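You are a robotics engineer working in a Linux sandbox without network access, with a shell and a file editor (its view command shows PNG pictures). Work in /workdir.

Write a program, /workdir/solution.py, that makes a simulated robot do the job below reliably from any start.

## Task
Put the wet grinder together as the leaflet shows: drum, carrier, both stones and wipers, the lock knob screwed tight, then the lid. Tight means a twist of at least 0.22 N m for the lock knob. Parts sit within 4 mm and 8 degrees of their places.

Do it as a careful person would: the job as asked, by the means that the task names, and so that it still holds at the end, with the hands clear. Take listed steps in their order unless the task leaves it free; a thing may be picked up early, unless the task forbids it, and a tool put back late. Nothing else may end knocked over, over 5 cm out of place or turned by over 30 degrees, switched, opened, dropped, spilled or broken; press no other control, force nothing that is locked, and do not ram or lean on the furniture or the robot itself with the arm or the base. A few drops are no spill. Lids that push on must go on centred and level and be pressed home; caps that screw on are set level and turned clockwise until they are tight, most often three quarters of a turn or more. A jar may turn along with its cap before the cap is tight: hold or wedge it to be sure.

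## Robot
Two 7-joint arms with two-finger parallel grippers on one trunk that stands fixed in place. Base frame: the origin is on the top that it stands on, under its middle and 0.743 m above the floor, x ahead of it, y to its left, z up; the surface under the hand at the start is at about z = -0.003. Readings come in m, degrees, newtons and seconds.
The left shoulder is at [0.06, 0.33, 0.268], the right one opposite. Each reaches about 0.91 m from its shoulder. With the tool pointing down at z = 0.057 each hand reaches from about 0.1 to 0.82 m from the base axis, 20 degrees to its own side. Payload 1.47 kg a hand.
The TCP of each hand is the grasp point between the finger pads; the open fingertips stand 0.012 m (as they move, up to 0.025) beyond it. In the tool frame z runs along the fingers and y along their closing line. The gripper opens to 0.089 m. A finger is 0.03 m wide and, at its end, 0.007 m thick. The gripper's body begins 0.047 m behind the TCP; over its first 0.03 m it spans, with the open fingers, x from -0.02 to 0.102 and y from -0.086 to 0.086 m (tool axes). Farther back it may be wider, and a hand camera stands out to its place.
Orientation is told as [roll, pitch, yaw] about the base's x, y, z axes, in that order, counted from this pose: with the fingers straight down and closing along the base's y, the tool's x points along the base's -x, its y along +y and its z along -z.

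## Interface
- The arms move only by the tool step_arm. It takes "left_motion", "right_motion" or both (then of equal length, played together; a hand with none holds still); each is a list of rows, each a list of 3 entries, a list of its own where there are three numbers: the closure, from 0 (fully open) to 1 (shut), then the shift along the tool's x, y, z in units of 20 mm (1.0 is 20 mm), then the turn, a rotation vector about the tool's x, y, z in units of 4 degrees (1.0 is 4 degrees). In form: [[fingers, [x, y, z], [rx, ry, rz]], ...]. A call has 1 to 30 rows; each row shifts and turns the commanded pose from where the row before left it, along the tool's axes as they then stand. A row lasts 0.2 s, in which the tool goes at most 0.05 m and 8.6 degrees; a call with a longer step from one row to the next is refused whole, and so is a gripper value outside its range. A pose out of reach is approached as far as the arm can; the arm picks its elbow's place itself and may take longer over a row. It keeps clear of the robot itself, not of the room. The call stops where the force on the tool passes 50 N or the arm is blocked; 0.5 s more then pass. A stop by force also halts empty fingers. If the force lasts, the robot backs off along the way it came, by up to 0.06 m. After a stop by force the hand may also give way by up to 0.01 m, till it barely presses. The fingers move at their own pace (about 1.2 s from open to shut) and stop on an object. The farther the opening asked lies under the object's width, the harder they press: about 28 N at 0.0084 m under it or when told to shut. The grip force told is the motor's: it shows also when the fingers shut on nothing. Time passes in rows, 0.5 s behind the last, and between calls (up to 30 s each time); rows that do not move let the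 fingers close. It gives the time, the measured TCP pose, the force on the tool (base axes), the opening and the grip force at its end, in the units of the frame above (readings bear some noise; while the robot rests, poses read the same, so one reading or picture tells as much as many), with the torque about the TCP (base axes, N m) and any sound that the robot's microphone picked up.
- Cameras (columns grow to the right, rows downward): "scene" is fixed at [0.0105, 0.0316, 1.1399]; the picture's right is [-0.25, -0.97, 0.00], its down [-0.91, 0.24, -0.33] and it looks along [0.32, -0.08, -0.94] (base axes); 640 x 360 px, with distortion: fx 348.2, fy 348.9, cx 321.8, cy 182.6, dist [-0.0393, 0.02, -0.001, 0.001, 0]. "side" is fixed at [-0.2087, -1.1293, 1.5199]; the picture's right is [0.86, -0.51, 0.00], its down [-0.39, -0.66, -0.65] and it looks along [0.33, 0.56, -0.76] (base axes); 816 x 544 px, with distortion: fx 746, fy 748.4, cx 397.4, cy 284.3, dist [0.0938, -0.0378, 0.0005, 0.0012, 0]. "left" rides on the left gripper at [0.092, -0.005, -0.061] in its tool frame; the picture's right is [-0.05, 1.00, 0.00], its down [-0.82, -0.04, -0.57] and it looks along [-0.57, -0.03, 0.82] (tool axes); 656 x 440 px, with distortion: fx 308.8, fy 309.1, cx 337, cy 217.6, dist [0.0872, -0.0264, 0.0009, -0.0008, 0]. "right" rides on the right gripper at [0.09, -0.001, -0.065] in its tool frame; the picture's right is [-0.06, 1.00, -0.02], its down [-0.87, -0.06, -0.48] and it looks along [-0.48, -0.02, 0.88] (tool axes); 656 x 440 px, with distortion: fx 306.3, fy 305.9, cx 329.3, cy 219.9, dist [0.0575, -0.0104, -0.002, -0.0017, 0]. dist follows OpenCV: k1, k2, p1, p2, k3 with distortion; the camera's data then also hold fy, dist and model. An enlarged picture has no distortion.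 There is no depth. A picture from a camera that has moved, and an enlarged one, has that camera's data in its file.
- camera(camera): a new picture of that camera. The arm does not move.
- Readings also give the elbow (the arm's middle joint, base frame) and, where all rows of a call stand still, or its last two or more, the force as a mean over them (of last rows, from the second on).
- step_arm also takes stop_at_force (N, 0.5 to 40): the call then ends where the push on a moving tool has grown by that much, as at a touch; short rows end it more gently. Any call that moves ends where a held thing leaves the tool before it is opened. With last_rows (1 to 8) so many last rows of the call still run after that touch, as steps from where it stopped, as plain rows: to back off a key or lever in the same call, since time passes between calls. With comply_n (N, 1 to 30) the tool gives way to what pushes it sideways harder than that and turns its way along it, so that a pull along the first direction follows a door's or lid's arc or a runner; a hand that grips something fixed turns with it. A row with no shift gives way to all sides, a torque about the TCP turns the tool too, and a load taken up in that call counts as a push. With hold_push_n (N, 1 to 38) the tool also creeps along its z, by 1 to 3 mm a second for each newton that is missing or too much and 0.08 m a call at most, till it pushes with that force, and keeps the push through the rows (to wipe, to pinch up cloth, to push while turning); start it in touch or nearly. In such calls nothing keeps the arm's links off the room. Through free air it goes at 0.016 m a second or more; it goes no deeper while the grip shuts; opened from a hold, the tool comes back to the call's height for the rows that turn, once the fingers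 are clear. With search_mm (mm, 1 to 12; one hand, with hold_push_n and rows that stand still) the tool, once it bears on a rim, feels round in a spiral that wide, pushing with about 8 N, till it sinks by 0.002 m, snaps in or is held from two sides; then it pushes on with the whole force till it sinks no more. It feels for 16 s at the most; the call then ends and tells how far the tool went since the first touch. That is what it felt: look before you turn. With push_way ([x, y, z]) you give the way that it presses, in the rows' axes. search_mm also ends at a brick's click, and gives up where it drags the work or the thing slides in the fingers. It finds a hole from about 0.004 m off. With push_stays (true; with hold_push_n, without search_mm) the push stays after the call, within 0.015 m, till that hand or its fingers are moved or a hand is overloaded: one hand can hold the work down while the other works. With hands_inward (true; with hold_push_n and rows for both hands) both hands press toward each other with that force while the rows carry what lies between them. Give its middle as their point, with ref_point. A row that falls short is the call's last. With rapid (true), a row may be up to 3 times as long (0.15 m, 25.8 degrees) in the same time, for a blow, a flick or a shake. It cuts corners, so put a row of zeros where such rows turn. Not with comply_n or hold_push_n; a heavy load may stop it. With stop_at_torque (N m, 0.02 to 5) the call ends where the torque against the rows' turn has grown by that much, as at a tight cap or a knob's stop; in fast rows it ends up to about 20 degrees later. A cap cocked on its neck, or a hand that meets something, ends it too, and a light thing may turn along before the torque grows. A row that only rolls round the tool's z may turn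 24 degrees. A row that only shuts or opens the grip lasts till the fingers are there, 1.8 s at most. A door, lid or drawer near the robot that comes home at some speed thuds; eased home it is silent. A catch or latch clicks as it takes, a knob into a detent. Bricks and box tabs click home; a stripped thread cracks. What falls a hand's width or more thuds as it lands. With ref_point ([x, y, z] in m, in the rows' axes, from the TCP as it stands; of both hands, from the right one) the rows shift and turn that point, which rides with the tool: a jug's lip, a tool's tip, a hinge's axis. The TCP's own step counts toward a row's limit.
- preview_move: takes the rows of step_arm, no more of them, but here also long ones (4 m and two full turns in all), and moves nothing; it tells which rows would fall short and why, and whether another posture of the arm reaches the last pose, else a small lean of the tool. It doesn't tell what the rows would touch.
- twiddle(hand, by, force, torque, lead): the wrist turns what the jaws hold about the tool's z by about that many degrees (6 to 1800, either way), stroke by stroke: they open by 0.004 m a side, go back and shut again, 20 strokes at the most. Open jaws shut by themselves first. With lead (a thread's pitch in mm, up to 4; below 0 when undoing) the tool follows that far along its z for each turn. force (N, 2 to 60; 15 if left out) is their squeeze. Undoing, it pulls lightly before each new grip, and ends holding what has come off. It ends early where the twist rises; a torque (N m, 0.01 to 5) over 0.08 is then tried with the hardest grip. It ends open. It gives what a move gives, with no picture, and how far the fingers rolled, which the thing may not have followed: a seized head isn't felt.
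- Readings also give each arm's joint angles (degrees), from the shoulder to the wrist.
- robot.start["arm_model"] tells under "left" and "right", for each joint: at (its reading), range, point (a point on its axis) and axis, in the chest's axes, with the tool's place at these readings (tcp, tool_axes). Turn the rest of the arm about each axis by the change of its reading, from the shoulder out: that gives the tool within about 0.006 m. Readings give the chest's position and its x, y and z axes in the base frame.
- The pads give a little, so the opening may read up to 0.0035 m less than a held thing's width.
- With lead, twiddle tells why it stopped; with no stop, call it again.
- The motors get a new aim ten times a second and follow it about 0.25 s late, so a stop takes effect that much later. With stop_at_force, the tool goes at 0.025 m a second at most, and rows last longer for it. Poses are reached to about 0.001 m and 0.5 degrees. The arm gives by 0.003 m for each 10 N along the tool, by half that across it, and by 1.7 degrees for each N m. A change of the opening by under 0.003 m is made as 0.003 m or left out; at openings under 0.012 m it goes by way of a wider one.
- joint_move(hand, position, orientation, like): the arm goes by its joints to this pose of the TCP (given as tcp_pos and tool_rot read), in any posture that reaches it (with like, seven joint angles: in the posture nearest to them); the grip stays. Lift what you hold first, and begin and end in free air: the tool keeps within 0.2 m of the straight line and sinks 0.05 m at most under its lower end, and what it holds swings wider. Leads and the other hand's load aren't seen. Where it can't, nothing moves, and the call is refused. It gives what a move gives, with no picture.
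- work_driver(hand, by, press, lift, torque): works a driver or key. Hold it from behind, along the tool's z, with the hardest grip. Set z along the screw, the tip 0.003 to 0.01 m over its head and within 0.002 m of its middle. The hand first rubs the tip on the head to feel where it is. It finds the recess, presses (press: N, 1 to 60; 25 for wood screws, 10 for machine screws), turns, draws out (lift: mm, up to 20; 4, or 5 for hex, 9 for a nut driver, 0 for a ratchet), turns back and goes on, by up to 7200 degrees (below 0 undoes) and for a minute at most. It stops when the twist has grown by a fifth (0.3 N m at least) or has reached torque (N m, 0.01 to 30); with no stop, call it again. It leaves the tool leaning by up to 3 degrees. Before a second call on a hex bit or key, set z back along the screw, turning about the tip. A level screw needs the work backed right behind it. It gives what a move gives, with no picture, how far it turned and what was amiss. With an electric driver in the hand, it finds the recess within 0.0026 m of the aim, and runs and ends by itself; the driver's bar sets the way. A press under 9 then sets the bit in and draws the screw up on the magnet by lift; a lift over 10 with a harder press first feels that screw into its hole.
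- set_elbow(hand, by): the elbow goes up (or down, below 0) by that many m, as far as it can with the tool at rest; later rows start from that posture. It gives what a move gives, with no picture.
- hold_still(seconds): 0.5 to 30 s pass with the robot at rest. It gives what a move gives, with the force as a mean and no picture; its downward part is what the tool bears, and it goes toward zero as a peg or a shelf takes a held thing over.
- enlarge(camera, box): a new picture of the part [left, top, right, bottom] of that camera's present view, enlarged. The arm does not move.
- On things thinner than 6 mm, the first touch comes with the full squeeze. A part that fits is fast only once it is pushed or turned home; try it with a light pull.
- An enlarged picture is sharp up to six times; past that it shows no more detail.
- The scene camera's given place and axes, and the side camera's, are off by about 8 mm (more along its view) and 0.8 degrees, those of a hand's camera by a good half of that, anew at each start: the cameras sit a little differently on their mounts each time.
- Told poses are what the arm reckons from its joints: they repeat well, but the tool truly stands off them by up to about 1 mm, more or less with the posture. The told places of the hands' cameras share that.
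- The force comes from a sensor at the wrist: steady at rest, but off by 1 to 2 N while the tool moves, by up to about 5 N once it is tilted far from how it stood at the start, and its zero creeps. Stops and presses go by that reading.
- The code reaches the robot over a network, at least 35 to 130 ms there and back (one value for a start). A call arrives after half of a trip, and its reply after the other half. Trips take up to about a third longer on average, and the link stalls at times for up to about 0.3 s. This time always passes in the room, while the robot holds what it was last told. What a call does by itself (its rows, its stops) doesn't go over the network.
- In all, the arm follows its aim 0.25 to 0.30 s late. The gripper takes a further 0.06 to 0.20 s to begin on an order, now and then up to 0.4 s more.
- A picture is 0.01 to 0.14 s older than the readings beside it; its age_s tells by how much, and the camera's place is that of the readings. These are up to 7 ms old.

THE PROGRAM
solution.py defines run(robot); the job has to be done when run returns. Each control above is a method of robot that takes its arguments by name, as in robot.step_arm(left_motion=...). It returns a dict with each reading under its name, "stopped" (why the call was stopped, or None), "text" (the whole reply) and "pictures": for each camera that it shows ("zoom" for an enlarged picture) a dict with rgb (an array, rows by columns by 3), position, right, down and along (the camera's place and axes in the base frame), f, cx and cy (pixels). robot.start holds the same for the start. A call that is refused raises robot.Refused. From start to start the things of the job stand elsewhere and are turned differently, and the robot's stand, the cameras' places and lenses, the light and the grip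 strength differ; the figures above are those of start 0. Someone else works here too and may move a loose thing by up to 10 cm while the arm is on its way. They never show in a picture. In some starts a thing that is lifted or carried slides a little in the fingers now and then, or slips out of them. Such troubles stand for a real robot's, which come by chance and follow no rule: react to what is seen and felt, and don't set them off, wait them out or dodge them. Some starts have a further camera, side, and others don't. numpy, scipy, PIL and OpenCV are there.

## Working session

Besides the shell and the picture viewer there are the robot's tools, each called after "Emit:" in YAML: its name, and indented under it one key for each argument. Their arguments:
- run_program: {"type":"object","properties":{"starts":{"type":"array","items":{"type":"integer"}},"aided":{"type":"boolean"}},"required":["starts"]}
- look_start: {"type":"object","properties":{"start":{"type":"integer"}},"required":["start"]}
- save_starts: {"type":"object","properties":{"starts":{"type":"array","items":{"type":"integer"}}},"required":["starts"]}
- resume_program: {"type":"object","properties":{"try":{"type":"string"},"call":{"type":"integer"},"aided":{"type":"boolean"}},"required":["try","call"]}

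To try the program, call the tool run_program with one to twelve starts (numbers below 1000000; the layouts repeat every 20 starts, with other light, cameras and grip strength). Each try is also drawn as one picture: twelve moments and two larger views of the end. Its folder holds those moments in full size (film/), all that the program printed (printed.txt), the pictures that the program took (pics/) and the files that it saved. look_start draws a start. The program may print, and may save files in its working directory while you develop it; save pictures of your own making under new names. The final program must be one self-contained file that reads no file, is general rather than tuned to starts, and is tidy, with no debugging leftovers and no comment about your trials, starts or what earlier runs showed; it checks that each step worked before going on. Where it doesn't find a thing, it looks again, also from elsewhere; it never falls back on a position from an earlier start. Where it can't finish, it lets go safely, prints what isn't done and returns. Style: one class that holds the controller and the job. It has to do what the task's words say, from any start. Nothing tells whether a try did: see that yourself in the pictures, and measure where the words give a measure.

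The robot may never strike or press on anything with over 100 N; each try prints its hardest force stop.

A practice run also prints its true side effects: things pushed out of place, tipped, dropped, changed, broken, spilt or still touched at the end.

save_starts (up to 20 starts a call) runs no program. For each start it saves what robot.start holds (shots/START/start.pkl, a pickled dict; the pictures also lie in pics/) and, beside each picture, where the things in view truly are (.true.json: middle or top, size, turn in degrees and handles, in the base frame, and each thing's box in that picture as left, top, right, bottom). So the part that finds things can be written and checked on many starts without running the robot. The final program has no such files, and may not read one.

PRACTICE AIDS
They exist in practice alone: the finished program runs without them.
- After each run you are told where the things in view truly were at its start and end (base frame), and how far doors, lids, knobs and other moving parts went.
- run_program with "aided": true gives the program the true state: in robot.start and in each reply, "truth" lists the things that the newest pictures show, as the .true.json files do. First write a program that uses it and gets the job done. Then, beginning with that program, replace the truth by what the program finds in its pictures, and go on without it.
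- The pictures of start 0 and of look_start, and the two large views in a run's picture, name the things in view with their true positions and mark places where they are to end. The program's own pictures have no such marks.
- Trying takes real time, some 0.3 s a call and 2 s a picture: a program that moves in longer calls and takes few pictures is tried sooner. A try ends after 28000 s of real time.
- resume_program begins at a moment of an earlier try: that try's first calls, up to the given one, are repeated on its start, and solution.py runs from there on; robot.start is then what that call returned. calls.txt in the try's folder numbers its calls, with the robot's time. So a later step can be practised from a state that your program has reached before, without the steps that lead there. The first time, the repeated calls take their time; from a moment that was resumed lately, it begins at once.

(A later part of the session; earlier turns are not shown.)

```bash
cd /workdir; mkdir -p dev; cat > dev/tab.py <<'E'
import json,glob,pickle
from PIL import Image
for s in range(20):
    th={}
    d=pickle.load(open(f'shots/{s}/start.pkl','rb'))
    print('---',s,list(d['pictures']), d['left_tcp_pos'],d['left_tool_rot'],d['right_tcp_pos'],d['right_tool_rot'])
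    seen=set()
    for f in sorted(glob.glob(f'shots/{s}/pics/*.true.json')):
        for t in json.load(open(f))['things']:
            k=(t['name'],tuple(t['centre']))
            if k in seen: continue
            seen.add(k)
            th[k]=t
    for k in sorted(th):
        t=th[k]; print('  %-18s'%t['name'],t['centre'],t['size'],t['yaw'],t['tilt'],t['foot_top_z'],{a:b for a,b in t.items() if a not in('name','centre','size','yaw','tilt','foot_top_z','box')} or '')
for n in range(2):
  W=Image.new('RGB',(640*3,360*4))
  for i in range(10):
    s=n*10+i
    W.paste(Image.open(f'shots/{s}/pics/000_scene.png').resize((640,360)),((i%3)*640,(i//3)*360))
  W.save(f'dev/scenes{n}.png')
E
python3 dev/tab.py
```

```text
--- 0 ['scene', 'right', 'left', 'side'] [0.3173, 0.048, 0.382] [0.1, 0.0, 0.0] [0.3392, -0.3144, 0.3536] [-0.2, 0.0, 0.1]
  batter wiper       [0.275, 0.287, 0.05] [0.013, 0.033, 0.083] 102.0 0 [0.008, 0.091] 
  batter wiper       [0.283, 0.325, 0.05] [0.013, 0.033, 0.083] 93.0 0 [0.008, 0.091] 
  grinder drum       [0.46, 0.227, 0.05] [0.179, 0.179, 0.106] -60.0 0 [-0.003, 0.103] 
  grinder lid        [0.531, -0.314, 0.02] [0.181, 0.181, 0.046] -95.0 0 [-0.003, 0.043] 
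  lock knob          [0.345, -0.455, 0.008] [0.034, 0.03, 0.022] -54.0 0 [-0.003, 0.019] 
  roller carrier     [0.287, -0.352, 0.037] [0.146, 0.149, 0.08] -77.0 0 [-0.003, 0.077] 
  roller holder      [0.286, 0.233, 0.015] [0.25, 0.078, 0.037] -78.0 0 [-0.003, 0.034] 
  roller stone       [0.297, 0.224, 0.031] [0.061, 0.046, 0.046] -173.0 3 [0.007, 0.056] 
  roller stone       [0.305, 0.142, 0.031] [0.061, 0.046, 0.046] -168.0 0 [0.008, 0.054] 
  wet grinder base   [0.37, -0.07, 0.086] [0.198, 0.312, 0.178] -80.0 0 [-0.003, 0.175] 
--- 1 ['scene', 'right', 'left', 'side'] [0.4141, 0.2078, 0.2791] [0.0, 0.0, 0.0] [0.4797, -0.1182, 0.2814] [-0.1, 0.1, 0.1]
  batter wiper       [0.212, 0.381, 0.048] [0.014, 0.036, 0.091] 88.0 0 [0.002, 0.093] 
  batter wiper       [0.213, 0.434, 0.048] [0.014, 0.036, 0.091] -92.0 0 [0.002, 0.093] 
  grinder drum       [0.487, 0.317, 0.048] [0.195, 0.195, 0.116] -107.0 0 [-0.01, 0.106] 
  grinder lid        [0.484, -0.262, 0.015] [0.198, 0.198, 0.051] -104.0 0 [-0.01, 0.041] 
  lock knob          [0.261, -0.321, 0.002] [0.037, 0.032, 0.024] -104.0 0 [-0.01, 0.014] 
  roller carrier     [0.279, -0.202, 0.034] [0.16, 0.163, 0.088] -85.0 0 [-0.01, 0.078] 
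  roller holder      [0.21, 0.321, 0.01] [0.273, 0.085, 0.041] -92.0 0 [-0.01, 0.031] 
  roller stone       [0.207, 0.219, 0.027] [0.067, 0.051, 0.051] 178.0 0 [0.002, 0.053] 
  roller stone       [0.209, 0.309, 0.027] [0.067, 0.051, 0.051] 178.0 0 [0.002, 0.053] 
  wet grinder base   [0.439, 0.082, 0.088] [0.217, 0.341, 0.195] -91.0 0 [-0.01, 0.185] 
  wet grinder leaflet [0.724, -0.292, 0.131] [0.447, 0.205, 0.282] -90.0 0 [-0.01, 0.272] 
--- 2 ['scene', 'right', 'left', 'side'] [0.4172, 0.2015, 0.2905] [-0.1, 0.0, 0.1] [0.3445, -0.1857, 0.3477] [0.2, -0.1, 0.1]
  batter wiper       [0.227, 0.418, 0.048] [0.014, 0.035, 0.087] 89.0 0 [0.004, 0.092] 
  batter wiper       [0.246, 0.353, 0.048] [0.014, 0.035, 0.087] -76.0 0 [0.004, 0.092] 
  grinder drum       [0.468, 0.276, 0.049] [0.188, 0.188, 0.112] -53.0 0 [-0.007, 0.105] 
  grinder lid        [0.508, -0.357, 0.017] [0.191, 0.191, 0.049] -95.0 0 [-0.007, 0.041] 
  lock knob          [0.252, -0.39, 0.004] [0.036, 0.031, 0.023] -87.0 0 [-0.007, 0.016] 
  roller carrier     [0.26, -0.244, 0.035] [0.154, 0.157, 0.085] -76.0 0 [-0.007, 0.077] 
  roller holder      [0.259, 0.296, 0.012] [0.262, 0.082, 0.039] -78.0 0 [-0.007, 0.032] 
  roller stone       [0.261, 0.285, 0.029] [0.064, 0.049, 0.049] 10.0 0 [0.005, 0.053] 
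  roller stone       [0.28, 0.202, 0.029] [0.064, 0.049, 0.049] -168.0 0 [0.004, 0.053] 
  wet grinder base   [0.356, 0.013, 0.086] [0.208, 0.328, 0.187] -74.0 0 [-0.007, 0.18] 
--- 3 ['scene', 'right', 'left', 'side'] [0.2722, 0.6698, 0.3479] [0.0, 0.0, 0.0] [0.3819, -0.0854, 0.3497] [0.0, 0.0, -0.1]
  batter wiper       [0.349, 0.514, 0.052] [0.014, 0.036, 0.09] 88.0 0 [0.007, 0.097] 
  batter wiper       [0.355, 0.479, 0.052] [0.014, 0.036, 0.09] 79.0 0 [0.007, 0.097] 
  grinder drum       [0.532, 0.357, 0.052] [0.192, 0.192, 0.115] -111.0 0 [-0.005, 0.11] 
  grinder lid        [0.444, -0.285, 0.02] [0.195, 0.195, 0.05] -103.0 0 [-0.005, 0.045] 
  lock knob          [0.219, -0.295, 0.007] [0.037, 0.032, 0.024] -102.0 0 [-0.005, 0.019] 
  roller carrier     [0.204, -0.152, 0.038] [0.158, 0.161, 0.087] -84.0 0 [-0.005, 0.082] 
  roller holder      [0.343, 0.421, 0.015] [0.269, 0.084, 0.04] -101.0 0 [-0.005, 0.035] 
  roller stone       [0.324, 0.323, 0.032] [0.066, 0.05, 0.05] 169.0 0 [0.007, 0.057] 
  roller stone       [0.341, 0.409, 0.032] [0.066, 0.05, 0.05] 169.0 0 [0.007, 0.057] 
  wet grinder base   [0.42, 0.089, 0.091] [0.213, 0.336, 0.192] -98.0 0 [-0.005, 0.187] 
  wet grinder leaflet [0.668, -0.283, 0.132] [0.434, 0.199, 0.274] -99.0 0 [-0.005, 0.269] 
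--- 4 ['scene', 'right', 'left', 'side'] [0.4952, 0.3439, 0.3269] [0.0, 0.0, 0.0] [0.3789, -0.0995, 0.3696] [0.0, 0.0, 0.0]
  batter wiper       [0.419, 0.438, 0.049] [0.014, 0.037, 0.093] 58.0 0 [0.003, 0.095] 
  batter wiper       [0.453, 0.463, 0.049] [0.014, 0.037, 0.093] 55.0 0 [0.003, 0.095] 
  grinder drum       [0.549, 0.268, 0.05] [0.199, 0.199, 0.119] -81.0 0 [-0.01, 0.109] 
  grinder lid        [0.403, -0.244, 0.016] [0.202, 0.202, 0.052] -101.0 0 [-0.01, 0.042] 
  lock knob          [0.218, -0.292, 0.003] [0.038, 0.033, 0.025] -112.0 0 [-0.01, 0.015] 
  roller carrier     [0.198, -0.15, 0.035] [0.163, 0.166, 0.09] -86.0 0 [-0.01, 0.08] 
  roller holder      [0.386, 0.369, 0.011] [0.278, 0.087, 0.041] -125.0 0 [-0.01, 0.032] 
  roller stone       [0.327, 0.284, 0.028] [0.068, 0.052, 0.051] 145.0 0 [0.003, 0.054] 
  roller stone       [0.379, 0.358, 0.028] [0.068, 0.052, 0.051] 145.0 0 [0.003, 0.054] 
  wet grinder base   [0.394, 0.071, 0.09] [0.221, 0.347, 0.198] -113.0 0 [-0.01, 0.189] 
--- 5 ['scene', 'right', 'left', 'side'] [0.424, 0.1853, 0.3067] [0.0, 0.0, -0.1] [0.4255, -0.1831, 0.2935] [0.0, 0.0, -0.2]
  batter wiper       [0.18, 0.365, 0.05] [0.013, 0.035, 0.086] 102.0 0 [0.007, 0.093] 
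  batter wiper       [0.185, 0.333, 0.05] [0.013, 0.035, 0.086] 89.0 0 [0.007, 0.093] 
  grinder drum       [0.387, 0.36, 0.05] [0.185, 0.185, 0.11] -61.0 0 [-0.005, 0.106] 
  grinder lid        [0.522, -0.202, 0.019] [0.188, 0.188, 0.048] -86.0 0 [-0.005, 0.043] 
  lock knob          [0.411, -0.334, 0.007] [0.035, 0.031, 0.023] -72.0 0 [-0.005, 0.018] 
  roller carrier     [0.322, -0.233, 0.037] [0.152, 0.155, 0.083] -65.0 0 [-0.005, 0.079] 
  roller holder      [0.202, 0.26, 0.015] [0.259, 0.081, 0.038] -78.0 0 [-0.005, 0.034] 
  roller stone       [0.204, 0.249, 0.031] [0.063, 0.048, 0.048] -168.0 0 [0.007, 0.055] 
  roller stone       [0.229, 0.167, 0.031] [0.063, 0.048, 0.048] -172.0 2 [0.006, 0.056] 
  wet grinder base   [0.442, 0.048, 0.088] [0.205, 0.323, 0.185] -65.0 0 [-0.005, 0.18] 
  wet grinder leaflet [0.794, -0.287, 0.126] [0.415, 0.19, 0.262] -78.0 0 [-0.005, 0.258] 
--- 6 ['scene', 'right', 'left', 'side'] [0.4327, 0.164, 0.2764] [0.0, 0.0, 0.0] [0.3553, -0.1648, 0.3415] [0.0, -0.1, 0.0]
  batter wiper       [0.313, 0.342, 0.047] [0.013, 0.034, 0.085] 81.0 0 [0.005, 0.09] 
  batter wiper       [0.321, 0.391, 0.047] [0.013, 0.034, 0.085] 81.0 0 [0.005, 0.09] 
  grinder drum       [0.515, 0.226, 0.048] [0.182, 0.182, 0.108] -100.0 0 [-0.006, 0.102] 
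  grinder lid        [0.359, -0.442, 0.017] [0.185, 0.185, 0.047] -99.0 0 [-0.006, 0.041] 
  lock knob          [0.185, -0.34, 0.005] [0.035, 0.03, 0.023] -85.0 0 [-0.006, 0.016] 
  roller carrier     [0.253, -0.214, 0.035] [0.149, 0.152, 0.082] -98.0 0 [-0.006, 0.076] 
  roller holder      [0.305, 0.287, 0.012] [0.254, 0.079, 0.038] -99.0 0 [-0.006, 0.031] 
  roller stone       [0.29, 0.194, 0.028] [0.062, 0.047, 0.047] 171.0 0 [0.005, 0.052] 
  roller stone       [0.303, 0.275, 0.028] [0.062, 0.047, 0.047] 171.0 0 [0.005, 0.052] 
  wet grinder base   [0.405, 0.02, 0.084] [0.201, 0.317, 0.181] -99.0 0 [-0.006, 0.175] 
--- 7 ['scene', 'right', 'left', 'side'] [0.3881, -0.0519, 0.3135] [0.0, 0.0, 0.0] [0.3907, -0.5082, 0.3468] [0.0, -0.1, 0.0]
  batter wiper       [0.141, 0.14, 0.052] [0.015, 0.037, 0.093] 103.0 0 [0.005, 0.098] 
  batter wiper       [0.164, 0.11, 0.052] [0.015, 0.037, 0.093] -82.0 0 [0.005, 0.098] 
  grinder drum       [0.425, 0.011, 0.052] [0.2, 0.2, 0.119] -101.0 0 [-0.007, 0.112] 
  grinder lid        [0.582, -0.545, 0.019] [0.203, 0.203, 0.052] -82.0 0 [-0.007, 0.045] 
  lock knob          [0.386, -0.665, 0.005] [0.038, 0.033, 0.025] -73.0 0 [-0.007, 0.018] 
  roller carrier     [0.39, -0.489, 0.038] [0.164, 0.167, 0.09] -61.0 0 [-0.007, 0.083] 
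  roller holder      [0.176, 0.049, 0.013] [0.28, 0.087, 0.041] -79.0 0 [-0.007, 0.034] 
  roller stone       [0.178, 0.037, 0.031] [0.068, 0.052, 0.052] -169.0 0 [0.005, 0.057] 
  roller stone       [0.195, -0.053, 0.032] [0.068, 0.052, 0.052] -172.0 0 [0.006, 0.057] 
  wet grinder base   [0.424, -0.251, 0.093] [0.222, 0.349, 0.2] -92.0 0 [-0.007, 0.192] 
--- 8 ['scene', 'right', 'left', 'side'] [0.3875, -0.0558, 0.302] [0.0, 0.0, 0.0] [0.3557, -0.5244, 0.3808] [-0.1, 0.0, 0.1]
  batter wiper       [0.161, 0.162, 0.048] [0.014, 0.036, 0.091] 100.0 0 [0.003, 0.094] 
  batter wiper       [0.167, 0.112, 0.048] [0.014, 0.036, 0.091] 120.0 0 [0.003, 0.094] 
  grinder drum       [0.492, 0.061, 0.049] [0.196, 0.196, 0.117] -74.0 0 [-0.009, 0.107] 
  grinder lid        [0.588, -0.538, 0.016] [0.199, 0.199, 0.051] -66.0 0 [-0.009, 0.041] 
  lock knob          [0.461, -0.655, 0.003] [0.038, 0.032, 0.024] -55.0 0 [-0.009, 0.015] 
  roller carrier     [0.374, -0.542, 0.035] [0.16, 0.163, 0.088] -74.0 0 [-0.009, 0.079] 
  roller holder      [0.207, 0.043, 0.011] [0.274, 0.085, 0.041] -76.0 0 [-0.009, 0.031] 
  roller stone       [0.21, 0.031, 0.028] [0.067, 0.051, 0.051] -166.0 0 [0.003, 0.053] 
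  roller stone       [0.231, -0.055, 0.028] [0.067, 0.051, 0.051] -166.0 0 [0.003, 0.053] 
  wet grinder base   [0.497, -0.218, 0.088] [0.217, 0.342, 0.195] -72.0 0 [-0.009, 0.186] 
--- 9 ['scene', 'right', 'left', 'side'] [0.4749, 0.3699, 0.335] [0.0, 0.0, 0.1] [0.3874, -0.0519, 0.3189] [0.0, 0.0, 0.1]
  batter wiper       [0.289, 0.459, 0.051] [0.015, 0.038, 0.094] 94.0 0 [0.004, 0.098] 
  batter wiper       [0.289, 0.507, 0.051] [0.015, 0.038, 0.094] 99.0 0 [0.004, 0.098] 
  grinder drum       [0.55, 0.273, 0.051] [0.201, 0.201, 0.12] -93.0 0 [-0.009, 0.111] 
  grinder lid        [0.402, -0.285, 0.017] [0.205, 0.205, 0.052] -105.0 0 [-0.009, 0.043] 
  lock knob          [0.207, -0.327, 0.004] [0.039, 0.033, 0.025] -73.0 0 [-0.009, 0.016] 
  roller carrier     [0.223, -0.172, 0.037] [0.165, 0.168, 0.091] -104.0 0 [-0.009, 0.082] 
  roller holder      [0.315, 0.377, 0.012] [0.282, 0.088, 0.042] -84.0 0 [-0.009, 0.033] 
  roller stone       [0.317, 0.364, 0.03] [0.069, 0.052, 0.052] -174.0 0 [0.004, 0.056] 
  roller stone       [0.327, 0.273, 0.03] [0.069, 0.052, 0.052] -174.0 0 [0.004, 0.056] 
  wet grinder base   [0.363, 0.052, 0.092] [0.223, 0.352, 0.201] -115.0 0 [-0.009, 0.192] 
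--- 10 ['scene', 'right', 'left', 'side'] [0.3837, -0.0766, 0.3214] [0.0, 0.0, 0.0] [0.3203, -0.4137, 0.3658] [0.0, 0.0, 0.0]
  batter wiper       [0.181, 0.232, 0.051] [0.013, 0.034, 0.085] 71.0 0 [0.009, 0.094] 
  batter wiper       [0.188, 0.264, 0.051] [0.013, 0.034, 0.085] 82.0 0 [0.009, 0.094] 
  grinder drum       [0.469, 0.164, 0.052] [0.183, 0.183, 0.109] -133.0 0 [-0.003, 0.106] 
  grinder lid        [0.472, -0.409, 0.021] [0.186, 0.186, 0.047] -92.0 0 [-0.003, 0.045] 
  lock knob          [0.262, -0.584, 0.009] [0.035, 0.03, 0.023] -90.0 0 [-0.003, 0.02] 
  roller carrier     [0.282, -0.417, 0.038] [0.15, 0.153, 0.083] -85.0 0 [-0.003, 0.08] 
  roller stone       [0.16, 0.065, 0.032] [0.063, 0.048, 0.047] 172.0 0 [0.008, 0.056] 
  roller stone       [0.172, 0.147, 0.032] [0.063, 0.048, 0.047] 172.0 0 [0.009, 0.056] 
  wet grinder base   [0.396, -0.164, 0.088] [0.203, 0.32, 0.183] -114.0 0 [-0.003, 0.18] 
--- 11 ['scene', 'right', 'left', 'side'] [0.3714, 0.124, 0.3758] [0.0, 0.0, -0.1] [0.4229, -0.1878, 0.304] [0.0, 0.0, 0.0]
  batter wiper       [0.385, 0.36, 0.056] [0.014, 0.036, 0.09] 89.0 0 [0.011, 0.101] 
  batter wiper       [0.4, 0.396, 0.056] [0.014, 0.036, 0.09] 73.0 0 [0.011, 0.101] 
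  grinder drum       [0.539, 0.278, 0.056] [0.193, 0.193, 0.115] -90.0 0 [-0.001, 0.114] 
  grinder lid        [0.425, -0.358, 0.024] [0.196, 0.196, 0.05] -93.0 0 [-0.001, 0.049] 
  lock knob          [0.185, -0.332, 0.011] [0.037, 0.032, 0.024] -89.0 0 [-0.001, 0.023] 
  roller carrier     [0.269, -0.214, 0.042] [0.158, 0.161, 0.087] -91.0 0 [-0.001, 0.086] 
  roller holder      [0.384, 0.3, 0.019] [0.27, 0.084, 0.04] -91.0 0 [-0.001, 0.039] 
  roller stone       [0.382, 0.2, 0.036] [0.066, 0.05, 0.05] 179.0 0 [0.011, 0.061] 
  roller stone       [0.383, 0.288, 0.036] [0.066, 0.05, 0.05] 179.0 0 [0.011, 0.061] 
  wet grinder base   [0.43, 0.012, 0.095] [0.214, 0.337, 0.193] -90.0 0 [-0.001, 0.191] 
  wet grinder leaflet [0.655, -0.402, 0.135] [0.431, 0.198, 0.272] -103.0 0 [-0.001, 0.271] 
--- 12 ['scene', 'right', 'left', 'side'] [0.4629, -0.0071, 0.2995] [0.0, 0.0, 0.0] [0.4403, -0.4653, 0.2937] [0.0, 0.0, 0.0]
  batter wiper       [0.099, 0.162, 0.052] [0.015, 0.039, 0.096] 94.0 0 [0.003, 0.1] 
  batter wiper       [0.099, 0.232, 0.052] [0.015, 0.039, 0.096] 100.0 0 [0.003, 0.1] 
  grinder drum       [0.391, 0.154, 0.052] [0.207, 0.207, 0.123] -93.0 0 [-0.009, 0.114] 
  grinder lid        [0.464, -0.475, 0.017] [0.21, 0.21, 0.054] -76.0 0 [-0.009, 0.044] 
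  lock knob          [0.326, -0.574, 0.003] [0.04, 0.034, 0.026] -85.0 0 [-0.009, 0.016] 
  roller carrier     [0.252, -0.433, 0.037] [0.169, 0.173, 0.093] -84.0 0 [-0.009, 0.084] 
  roller stone       [0.097, 0.085, 0.031] [0.071, 0.054, 0.054] -179.0 1 [0.003, 0.058] 
  roller stone       [0.112, -0.008, 0.031] [0.071, 0.054, 0.054] 6.0 0 [0.004, 0.057] 
  wet grinder base   [0.364, -0.136, 0.094] [0.229, 0.361, 0.206] -80.0 0 [-0.009, 0.197] 
  wet grinder leaflet [0.704, -0.435, 0.124] [0.422, 0.193, 0.266] -83.0 0 [-0.009, 0.257] 
--- 13 ['scene', 'right', 'left', 'side'] [0.3845, -0.0744, 0.3431] [0.0, 0.0, 0.0] [0.3908, -0.415, 0.3498] [0.0, 0.0, 0.0]
  batter wiper       [0.179, 0.203, 0.049] [0.014, 0.037, 0.092] 110.0 0 [0.003, 0.095] 
  batter wiper       [0.203, 0.14, 0.049] [0.014, 0.037, 0.092] 111.0 0 [0.003, 0.095] 
  grinder drum       [0.441, 0.078, 0.049] [0.198, 0.198, 0.118] -91.0 0 [-0.01, 0.108] 
  grinder lid        [0.554, -0.51, 0.016] [0.201, 0.201, 0.051] -91.0 0 [-0.01, 0.042] 
  lock knob          [0.28, -0.601, 0.003] [0.038, 0.033, 0.025] -68.0 0 [-0.01, 0.015] 
  roller carrier     [0.367, -0.452, 0.035] [0.162, 0.165, 0.089] -77.0 0 [-0.01, 0.08] 
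  roller holder      [0.225, 0.082, 0.011] [0.277, 0.086, 0.041] -69.0 0 [-0.01, 0.031] 
  roller stone       [0.24, 0.075, 0.028] [0.068, 0.052, 0.051] -159.0 1 [0.002, 0.054] 
  roller stone       [0.261, -0.014, 0.028] [0.068, 0.052, 0.051] -159.0 0 [0.003, 0.054] 
  wet grinder base   [0.387, -0.196, 0.089] [0.22, 0.346, 0.198] -98.0 0 [-0.01, 0.188] 
--- 14 ['scene', 'right', 'left', 'side'] [0.3711, 0.2779, 0.3151] [0.0, 0.0, 0.0] [0.5464, -0.0833, 0.3584] [0.0, 0.0, 0.0]
  batter wiper       [0.267, 0.47, 0.046] [0.013, 0.034, 0.084] 104.0 0 [0.004, 0.088] 
  batter wiper       [0.278, 0.423, 0.046] [0.013, 0.034, 0.084] 104.0 0 [0.004, 0.088] 
  grinder drum       [0.475, 0.372, 0.047] [0.18, 0.18, 0.107] -103.0 0 [-0.007, 0.1] 
  grinder lid        [0.481, -0.183, 0.016] [0.182, 0.182, 0.047] -70.0 0 [-0.007, 0.04] 
  lock knob          [0.418, -0.35, 0.004] [0.034, 0.03, 0.022] -94.0 0 [-0.007, 0.015] 
  roller carrier     [0.269, -0.183, 0.034] [0.147, 0.15, 0.081] -76.0 0 [-0.007, 0.074] 
  roller holder      [0.291, 0.369, 0.012] [0.251, 0.078, 0.037] -76.0 0 [-0.007, 0.03] 
  roller stone       [0.294, 0.358, 0.028] [0.061, 0.047, 0.046] -166.0 0 [0.004, 0.051] 
  roller stone       [0.313, 0.279, 0.028] [0.061, 0.047, 0.046] -170.0 0 [0.005, 0.051] 
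  wet grinder base   [0.394, 0.084, 0.083] [0.199, 0.314, 0.179] -79.0 0 [-0.007, 0.172] 
  wet grinder leaflet [0.732, -0.19, 0.133] [0.443, 0.203, 0.28] -80.0 0 [-0.007, 0.273] 
--- 15 ['scene', 'right', 'left', 'side'] [0.3767, 0.1059, 0.3039] [0.0, 0.0, 0.0] [0.3551, -0.1652, 0.3491] [0.0, 0.0, 0.0]
  batter wiper       [0.357, 0.354, 0.045] [0.013, 0.034, 0.085] 95.0 0 [0.002, 0.088] 
  batter wiper       [0.363, 0.406, 0.045] [0.013, 0.034, 0.085] 104.0 0 [0.002, 0.088] 
  grinder drum       [0.565, 0.253, 0.045] [0.183, 0.183, 0.109] -111.0 0 [-0.009, 0.1] 
  grinder lid        [0.46, -0.415, 0.014] [0.186, 0.186, 0.047] -92.0 0 [-0.009, 0.038] 
  lock knob          [0.251, -0.393, 0.002] [0.035, 0.03, 0.023] -95.0 0 [-0.009, 0.014] 
  roller carrier     [0.29, -0.277, 0.032] [0.15, 0.153, 0.083] -105.0 0 [-0.009, 0.073] 
  roller holder      [0.363, 0.285, 0.01] [0.256, 0.08, 0.038] -93.0 0 [-0.009, 0.029] 
  roller stone       [0.363, 0.273, 0.026] [0.063, 0.048, 0.047] 172.0 0 [0.003, 0.05] 
  roller stone       [0.367, 0.189, 0.026] [0.063, 0.048, 0.047] -180.0 1 [0.002, 0.051] 
  wet grinder base   [0.456, -0.056, 0.082] [0.203, 0.32, 0.183] -123.0 0 [-0.009, 0.174] 
--- 16 ['scene', 'right', 'left', 'side'] [0.335, 0.2033, 0.3751] [0.0, 0.0, 0.1] [0.4302, -0.1712, 0.2838] [0.0, 0.0, 0.0]
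  batter wiper       [0.187, 0.443, 0.048] [0.013, 0.034, 0.085] 108.0 0 [0.005, 0.09] 
  batter wiper       [0.194, 0.402, 0.048] [0.013, 0.034, 0.085] 103.0 0 [0.005, 0.09] 
  grinder drum       [0.556, 0.284, 0.048] [0.183, 0.183, 0.109] -106.0 0 [-0.006, 0.103] 
  grinder lid        [0.487, -0.255, 0.017] [0.186, 0.186, 0.047] -69.0 0 [-0.006, 0.041] 
  lock knob          [0.307, -0.354, 0.005] [0.035, 0.03, 0.023] -84.0 0 [-0.006, 0.017] 
  roller carrier     [0.305, -0.201, 0.035] [0.15, 0.153, 0.082] -84.0 0 [-0.006, 0.076] 
  roller holder      [0.245, 0.336, 0.013] [0.256, 0.08, 0.038] -64.0 0 [-0.006, 0.032] 
  roller stone       [0.262, 0.331, 0.029] [0.062, 0.048, 0.047] -162.0 2 [0.004, 0.054] 
  roller stone       [0.286, 0.251, 0.029] [0.062, 0.048, 0.047] -149.0 0 [0.006, 0.053] 
  wet grinder base   [0.428, 0.042, 0.085] [0.203, 0.319, 0.182] -87.0 0 [-0.006, 0.176] 
  wet grinder leaflet [0.719, -0.194, 0.119] [0.396, 0.182, 0.25] -87.0 0 [-0.006, 0.244] 
--- 17 ['scene', 'right', 'left', 'side'] [0.398, 0.3043, 0.3007] [-0.1, 0.0, 0.0] [0.4628, 0.0087, 0.2761] [0.0, -0.1, 0.1]
  batter wiper       [0.385, 0.519, 0.052] [0.014, 0.037, 0.092] 69.0 0 [0.006, 0.098] 
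  batter wiper       [0.394, 0.554, 0.052] [0.014, 0.037, 0.092] 75.0 0 [0.006, 0.098] 
  grinder drum       [0.566, 0.344, 0.052] [0.198, 0.198, 0.118] -109.0 0 [-0.007, 0.111] 
  grinder lid        [0.419, -0.206, 0.019] [0.201, 0.201, 0.051] -108.0 0 [-0.007, 0.045] 
  lock knob          [0.129, -0.231, 0.006] [0.038, 0.033, 0.025] -97.0 0 [-0.007, 0.018] 
  roller carrier     [0.191, -0.121, 0.038] [0.162, 0.165, 0.089] -101.0 0 [-0.007, 0.082] 
  roller holder      [0.364, 0.443, 0.014] [0.277, 0.086, 0.041] -105.0 0 [-0.007, 0.034] 
  roller stone       [0.338, 0.344, 0.031] [0.068, 0.051, 0.051] 165.0 0 [0.006, 0.057] 
  roller stone       [0.361, 0.431, 0.031] [0.068, 0.051, 0.051] 165.0 0 [0.006, 0.057] 
  wet grinder base   [0.466, 0.095, 0.092] [0.219, 0.345, 0.197] -114.0 0 [-0.007, 0.191] 
  wet grinder leaflet [0.617, -0.321, 0.123] [0.412, 0.189, 0.26] -103.0 0 [-0.007, 0.254] 
--- 18 ['scene', 'right', 'left', 'side'] [0.355, 0.4022, 0.3626] [0.0, 0.0, 0.0] [0.4629, -0.0021, 0.2923] [0.1, -0.1, -0.1]
  batter wiper       [0.307, 0.512, 0.051] [0.014, 0.037, 0.092] 82.0 0 [0.005, 0.097] 
  batter wiper       [0.316, 0.551, 0.051] [0.014, 0.037, 0.092] 82.0 0 [0.005, 0.097] 
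  grinder drum       [0.517, 0.29, 0.052] [0.198, 0.198, 0.118] -98.0 0 [-0.008, 0.111] 
  grinder lid        [0.384, -0.268, 0.018] [0.201, 0.201, 0.051] -114.0 0 [-0.008, 0.044] 
  lock knob          [0.098, -0.209, 0.005] [0.038, 0.033, 0.025] -142.0 0 [-0.008, 0.017] 
  roller carrier     [0.22, -0.13, 0.037] [0.162, 0.166, 0.089] -111.0 0 [-0.008, 0.082] 
  roller holder      [0.301, 0.437, 0.013] [0.277, 0.086, 0.041] -98.0 0 [-0.008, 0.034] 
  roller stone       [0.287, 0.335, 0.031] [0.068, 0.052, 0.051] -12.0 0 [0.005, 0.057] 
  roller stone       [0.299, 0.424, 0.03] [0.068, 0.052, 0.051] 172.0 0 [0.005, 0.056] 
  wet grinder base   [0.345, 0.106, 0.091] [0.22, 0.346, 0.198] -105.0 0 [-0.008, 0.19] 
  wet grinder leaflet [0.605, -0.296, 0.122] [0.411, 0.189, 0.26] -105.0 0 [-0.008, 0.252] 
--- 19 ['scene', 'right', 'left', 'side'] [0.4629, -0.023, 0.2882] [0.0, 0.0, 0.2] [0.3458, -0.4067, 0.3502] [0.0, 0.0, 0.1]
  batter wiper       [0.166, -0.019, 0.052] [0.013, 0.033, 0.084] -114.0 0 [0.01, 0.093] 
  batter wiper       [0.184, 0.026, 0.052] [0.013, 0.033, 0.084] 68.0 0 [0.01, 0.093] 
  grinder drum       [0.445, -0.013, 0.052] [0.179, 0.179, 0.107] -83.0 0 [-0.001, 0.105] 
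  grinder lid        [0.401, -0.609, 0.022] [0.182, 0.182, 0.046] -125.0 0 [-0.001, 0.045] 
  lock knob          [0.217, -0.597, 0.01] [0.034, 0.03, 0.022] -116.0 0 [-0.001, 0.021] 
  roller carrier     [0.182, -0.492, 0.039] [0.147, 0.15, 0.081] -117.0 0 [-0.001, 0.079] 
  roller holder      [0.145, -0.071, 0.017] [0.251, 0.078, 0.037] -112.0 0 [-0.001, 0.036] 
  roller stone       [0.11, -0.157, 0.033] [0.061, 0.047, 0.046] 158.0 0 [0.01, 0.056] 
  roller stone       [0.141, -0.081, 0.033] [0.061, 0.047, 0.046] -21.0 0 [0.01, 0.056] 
  wet grinder base   [0.417, -0.237, 0.088] [0.199, 0.313, 0.179] -88.0 0 [-0.001, 0.177] 
```

View /workdir/dev/scenes0.png

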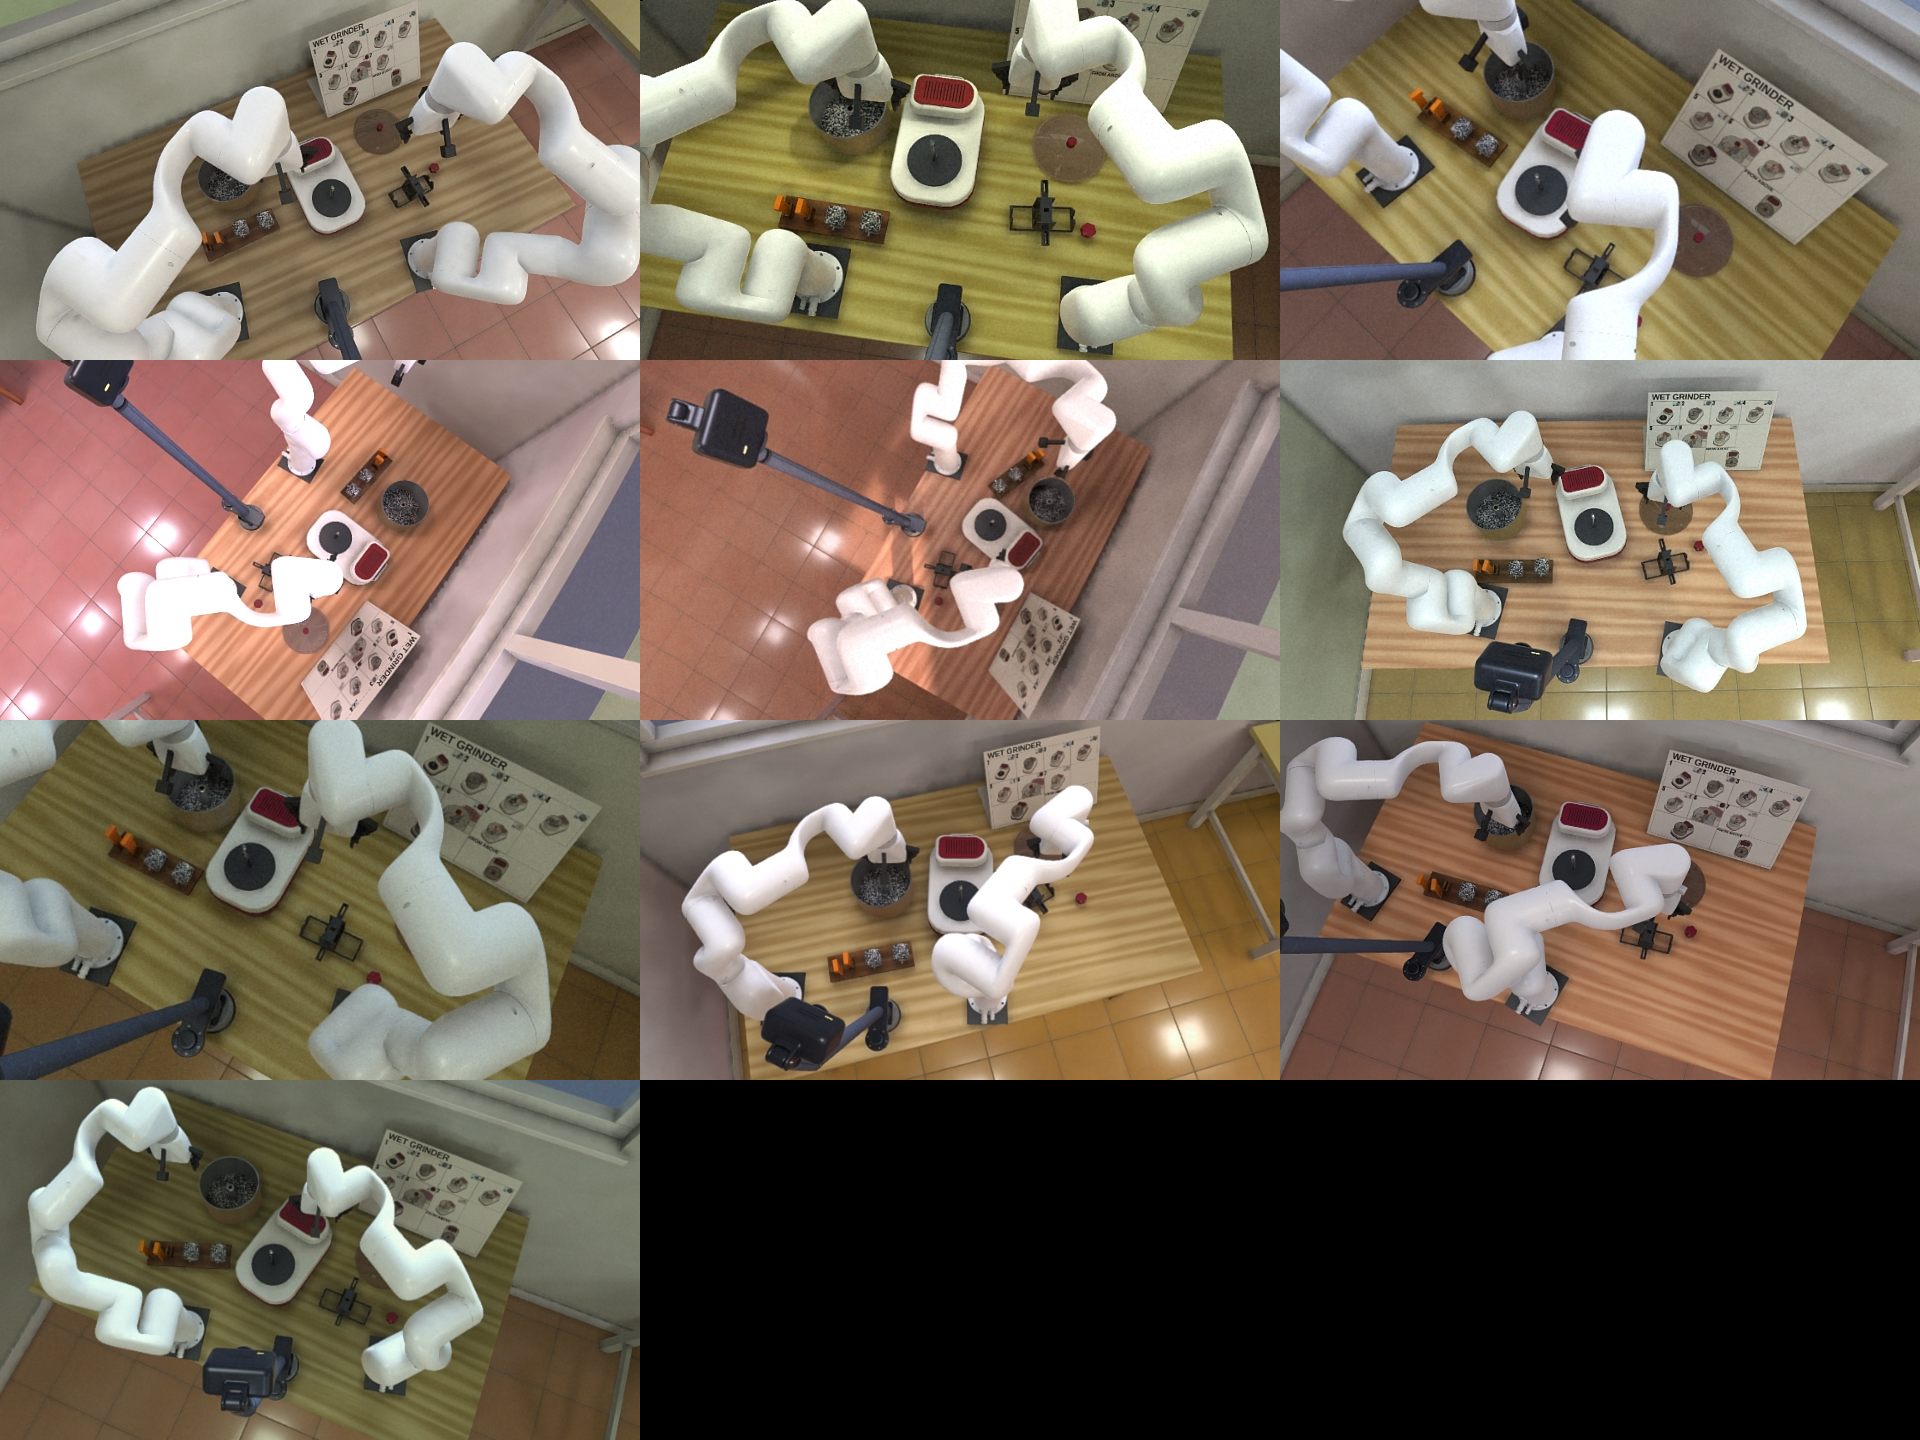

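```bash
cd /workdir; cat > dev/lib0.py <<'E'
import numpy as np, cv2, pickle
from scipy.spatial.transform import Rotation as Rot
R0=np.diag([-1.,1,-1])
def rpy(r): return Rot.from_euler('xyz',r,degrees=True).as_matrix()@R0
class B:
    def __init__(s,robot):
        s.r=robot; s.last=robot.start; s.n=0
    def pose(s,h): return np.array(s.last[h+'_tcp_pos']), rpy(s.last[h+'_tool_rot'])
    def go(s,h,p,R=None,g=0,**kw):
        p0,Ra=s.pose(h)
        if R is None: R=Ra
        p=np.array(p,float)
        rv=Rot.from_matrix(Ra.T@R).as_rotvec()
        n=int(max(1,np.ceil(np.linalg.norm(p-p0)/0.04),np.ceil(np.degrees(np.linalg.norm(rv))/8)))
        rows=[];Rc=Ra
        for i in range(n):
            rows.append([g,list(Rc.T@(p-p0)/n/0.02),list(np.degrees(rv)/n/4)])
            Rc=Rc@Rot.from_rotvec(rv/n).as_matrix()
        for i in range(0,n,30):
            s.last=s.r.step_arm(**{h+'_motion':rows[i:i+30]},**kw)
        print(h,'go',np.round(p,3),'->',s.last[h+'_tcp_pos'],s.last[h+'_tool_rot'],s.last['stopped'],list(s.last['pictures']))
    def save(s,name,pic):
        pickle.dump(pic,open(name+'.pkl','wb')); cv2.imwrite(name+'.png',pic['rgb'][...,::-1])
    def cam(s,c,name):
        r=s.r.camera(camera=c); s.save(name,r['pictures'][c]); return r['pictures'][c]
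    def zoom(s,c,box,name):
        r=s.r.enlarge(camera=c,box=[int(b) for b in box]); s.save(name,r['pictures']['zoom']); return r['pictures']['zoom']
    def zoomat(s,c,pic,P,w,name):
        d=np.array(P)-pic['position']; z=d@pic['along']
        u=pic['cx']+pic['f']*(d@pic['right'])/z; v=pic['cy']+pic['f']*(d@pic['down'])/z
        r=w/2*pic['f']/z
        H,W=pic['rgb'].shape[:2]
        return s.zoom(c,[max(0,u-r*1.3),max(0,v-r),min(W,u+r*1.3),min(H,v+r)],name)
E
cat dev/lib0.py > solution.py; cat >> solution.py <<'E'
def run(robot):
    b=B(robot)
    print(robot.start.get('truth'))
    b.go('right',[0.52,-0.33,0.30],rpy([0,-25,0]))
    print(b.last['text'])
    p=b.cam('right','a0')
    z=b.zoom('right',[160,60,500,300],'a1')
    print({k:v for k,v in z.items() if k!='rgb'},z['rgb'].shape)
    b.go('right',[0.36,-0.35,0.22],rpy([0,0,0]))
    p=b.cam('right','b0')
    b.zoomat('right',p,[0.287,-0.352,0.04],0.2,'b1')
    b.zoomat('right',p,[0.345,-0.455,0.01],0.06,'b2')
    b.zoomat('right',p,[0.531,-0.314,0.02],0.22,'b3')
    b.go('left',[0.25,0.25,0.2],rpy([0,0,0]))
    p=b.cam('left','c0')
    b.zoomat('left',p,[0.3,0.18,0.03],0.14,'c1')
    b.zoomat('left',p,[0.28,0.3,0.05],0.12,'c2')
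    b.zoomat('left',p,[0.46,0.227,0.05],0.22,'c3')
    b.go('left',[0.25,0.2,0.3],rpy([0,0,0]))
    b.go('left',[0.27,-0.05,0.28],rpy([0,0,0]))
    p=b.cam('left','d0')
    b.zoomat('left',p,[0.33,-0.08,0.12],0.2,'d1')
    b.zoomat('left',p,[0.33,-0.08,0.16],0.07,'d2')
E
```

```text
(no output)
```

Emit:
run_program:
  starts: [0]
  aided: true

```text
start 0: the program ran to its end; ended at 11 s after 18 calls; force stops 0; side effects: none; picture: runs/002_start0/film.png
truly, at the start (base frame, m): wet grinder base middle [0.37, -0.07, 0.086], turned -80.0 degrees; grinder drum middle [0.46, 0.227, 0.05], turned -60.0 degrees; roller carrier middle [0.287, -0.352, 0.037], turned -77.0 degrees; roller stone middle [0.297, 0.224, 0.031], turned -173.0 degrees; roller stone middle [0.305, 0.142, 0.031], turned -168.0 degrees; batter wiper middle [0.283, 0.325, 0.05], turned 93.0 degrees; batter wiper middle [0.275, 0.287, 0.05], turned 102.0 degrees; grinder lid middle [0.531, -0.314, 0.02], turned -95.0 degrees; lock knob middle [0.345, -0.455, 0.008], turned -54.0 degrees; roller holder middle [0.286, 0.233, 0.015], turned -78.0 degrees
truly, at the end (base frame, m): wet grinder base middle [0.37, -0.07, 0.086], turned -80.0 degrees; grinder drum middle [0.46, 0.227, 0.05], turned -60.0 degrees; roller carrier middle [0.287, -0.352, 0.037], turned -77.0 degrees; roller stone middle [0.297, 0.224, 0.031], turned -173.0 degrees; roller stone middle [0.305, 0.142, 0.031], turned -168.0 degrees; batter wiper middle [0.283, 0.325, 0.05], turned 93.0 degrees; batter wiper middle [0.275, 0.287, 0.05], turned 102.0 degrees; grinder lid middle [0.531, -0.314, 0.02], turned -95.0 degrees; lock knob middle [0.345, -0.455, 0.008], turned -54.0 degrees;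 roller holder middle [0.286, 0.233, 0.015], turned -78.0 degrees; wet grinder leaflet middle [0.76, -0.327, 0.122], turned -79.0 degrees
49, 0.08], 'yaw': -77.0, 'tilt': 0, 'foot_top_z': [-0.003, 0.077]}, {'name': 'roller stone', 'centre': [0.297, 0.224, 0.031], 'size': [0.061, 0.046, 0.046], 'yaw': -173.0, 'tilt': 3, 'foot_top_z': [0.007, 0.056]}, {'name': 'roller stone', 'centre': [0.305, 0.142, 0.031], 'size': [0.061, 0.046, 0.046], 'yaw': -168.0, 'tilt': 0, 'foot_top_z': [0.008, 0.054]}, {'name': 'batter wiper', 'centre': [0.283, 0.325, 0.05], 'size': [0.013, 0.033, 0.083], 'yaw': 93.0, 'tilt': 0, 'foot_top_z': [0.008, 0.091]}, {'name': 'batter wiper', 'centre': [0.275, 0.287, 0.05], 'size': [0.013, 0.033, 0.083], 'yaw': 102.0, 'tilt': 0, 'foot_top_z': [0.008, 0.091]}, {'name': 'grinder lid', 'centre': [0.531, -0.314, 0.02], 'size': [0.181, 0.181, 0.046], 'yaw': -95.0, 'tilt': 0, 'foot_top_z': [-0.003, 0.043]}, {'name': 'lock knob', 'centre': [0.345, -0.455, 0.008], 'size': [0.034, 0.03, 0.022], 'yaw': -54.0, 'tilt': 0, 'foot_top_z': [-0.003, 0.019]}, {'name': 'roller holder', 'centre': [0.286, 0.233, 0.015], 'size': [0.25, 0.078, 0.037], 'yaw': -78.0, 'tilt': 0, 'foot_top_z': [-0.003, 0.034]}]
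right go [ 0.52 -0.33  0.3 ] -> [0.5195, -0.3297, 0.3002] [0.1, -24.5, -0.1] None []
time: 1.6
left_tcp_pos: [0.3173, 0.048, 0.382]
left_tool_rot: [0.1, 0.0, -0.1]
left_contact_force: [0.1, 0.0, 0.0]
left_moment: [0.0, 0.02, 0.0]
left_finger_gap: 0.0888
left_gripper_force: 0.0
left_joint angles: [41.4, -17.8, 5.0, 109.7, 1.5, 88.1, -133.9]
left_elbow: [0.0269, 0.3531, 0.5629]
right_tcp_pos: [0.5195, -0.3297, 0.3002]
right_tool_rot: [0.1, -24.5, -0.1]
right_contact_force: [-0.6, 0.1, 0.3]
right_moment: [0.0, -0.06, 0.0]
right_finger_gap: 0.0888
right_gripper_force: 0.0
right_joint angles: [65.3, -39.3, -53.5, 131.8, -45.0, 55.1, -147.1]
right_elbow: [0.031, -0.494, 0.515]
right joints allow a turn about the tool's z of: [360.0, -40.0]
chest position: [-0.0002, -0.0001, 0.268]
chest axes: [[1.0, 0.0, 0.0], [0.0, 1.0, 0.0], [0.0, 0.0, 1.0]]
{'position': array([ 0.4111, -0.3304,  0.3211]), 'right': array([0.0502, 0.9979, 0.0418]), 'down': array([ 0.5912, -0.0635,  0.804 ]), 'along': array([ 0.805 , -0.0156, -0.5931]), 'f': 572.6, 'cx': 325.8, 'cy': 294.1, 'age_s': 0.048} (444, 656, 3)
right go [ 0.36 -0.35  0.22] -> [0.3605, -0.3504, 0.2185] [-0.1, -0.8, 0.0] None []
left go [0.25 0.25 0.2 ] -> [0.2497, 0.2498, 0.1993] [-0.1, 0.0, 0.0] None []
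left go [0.25 0.2  0.3 ] -> [0.2502, 0.1992, 0.3007] [0.1, 0.0, -0.1] None []
left go [ 0.27 -0.05  0.28] -> [0.2712, -0.0488, 0.2805] [0.1, 0.0, 0.0] None []
```

```bash
cd /workdir; ls -R runs/002_start0; cat runs/002_start0/calls.txt
```

```text
runs/002_start0:
a0.pkl
a0.png
a1.pkl
a1.png
b0.pkl
b0.png
b1.pkl
b1.png
b2.pkl
b2.png
b3.pkl
b3.png
c0.pkl
c0.png
c1.pkl
c1.png
c2.pkl
c2.png
c3.pkl
c3.png
calls.txt
d0.pkl
d0.png
d1.pkl
d1.png
d2.pkl
d2.png
film
film.png
pics
printed.txt
solution.py

runs/002_start0/film:
00_0s.png
01_0s.png
02_0s.png
03_6s.png
04_6s.png
05_6s.png
06_6s.png
07_6s.png
08_6s.png
09_11s.png
10_11s.png
11_11s.png

runs/002_start0/pics:
000_left.json
000_left.png
000_right.json
000_right.png
000_scene.json
000_scene.png
000_side.json
000_side.png
002_right.json
002_right.png
003_zoom.json
003_zoom.png
005_right.json
005_right.png
006_zoom.json
006_zoom.png
007_zoom.json
007_zoom.png
008_zoom.json
008_zoom.png
011_left.json
011_left.png
012_zoom.json
012_zoom.png
013_zoom.json
013_zoom.png
014_zoom.json
014_zoom.png
017_left.json
017_left.png
018_zoom.json
018_zoom.png
019_zoom.json
019_zoom.png
1 1.6 s step_arm
2 1.7 s camera
3 1.8 s enlarge
4 3.5 s step_arm
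5 3.6 s camera
6 3.7 s enlarge
7 3.8 s enlarge
8 3.9 s enlarge
9 6.1 s step_arm
10 6.2 s camera
11 6.3 s enlarge
12 6.4 s enlarge
13 6.5 s enlarge
14 7.9 s step_arm
15 10.8 s step_arm
16 10.8 s camera
17 10.9 s enlarge
18 11.1 s enlarge
```

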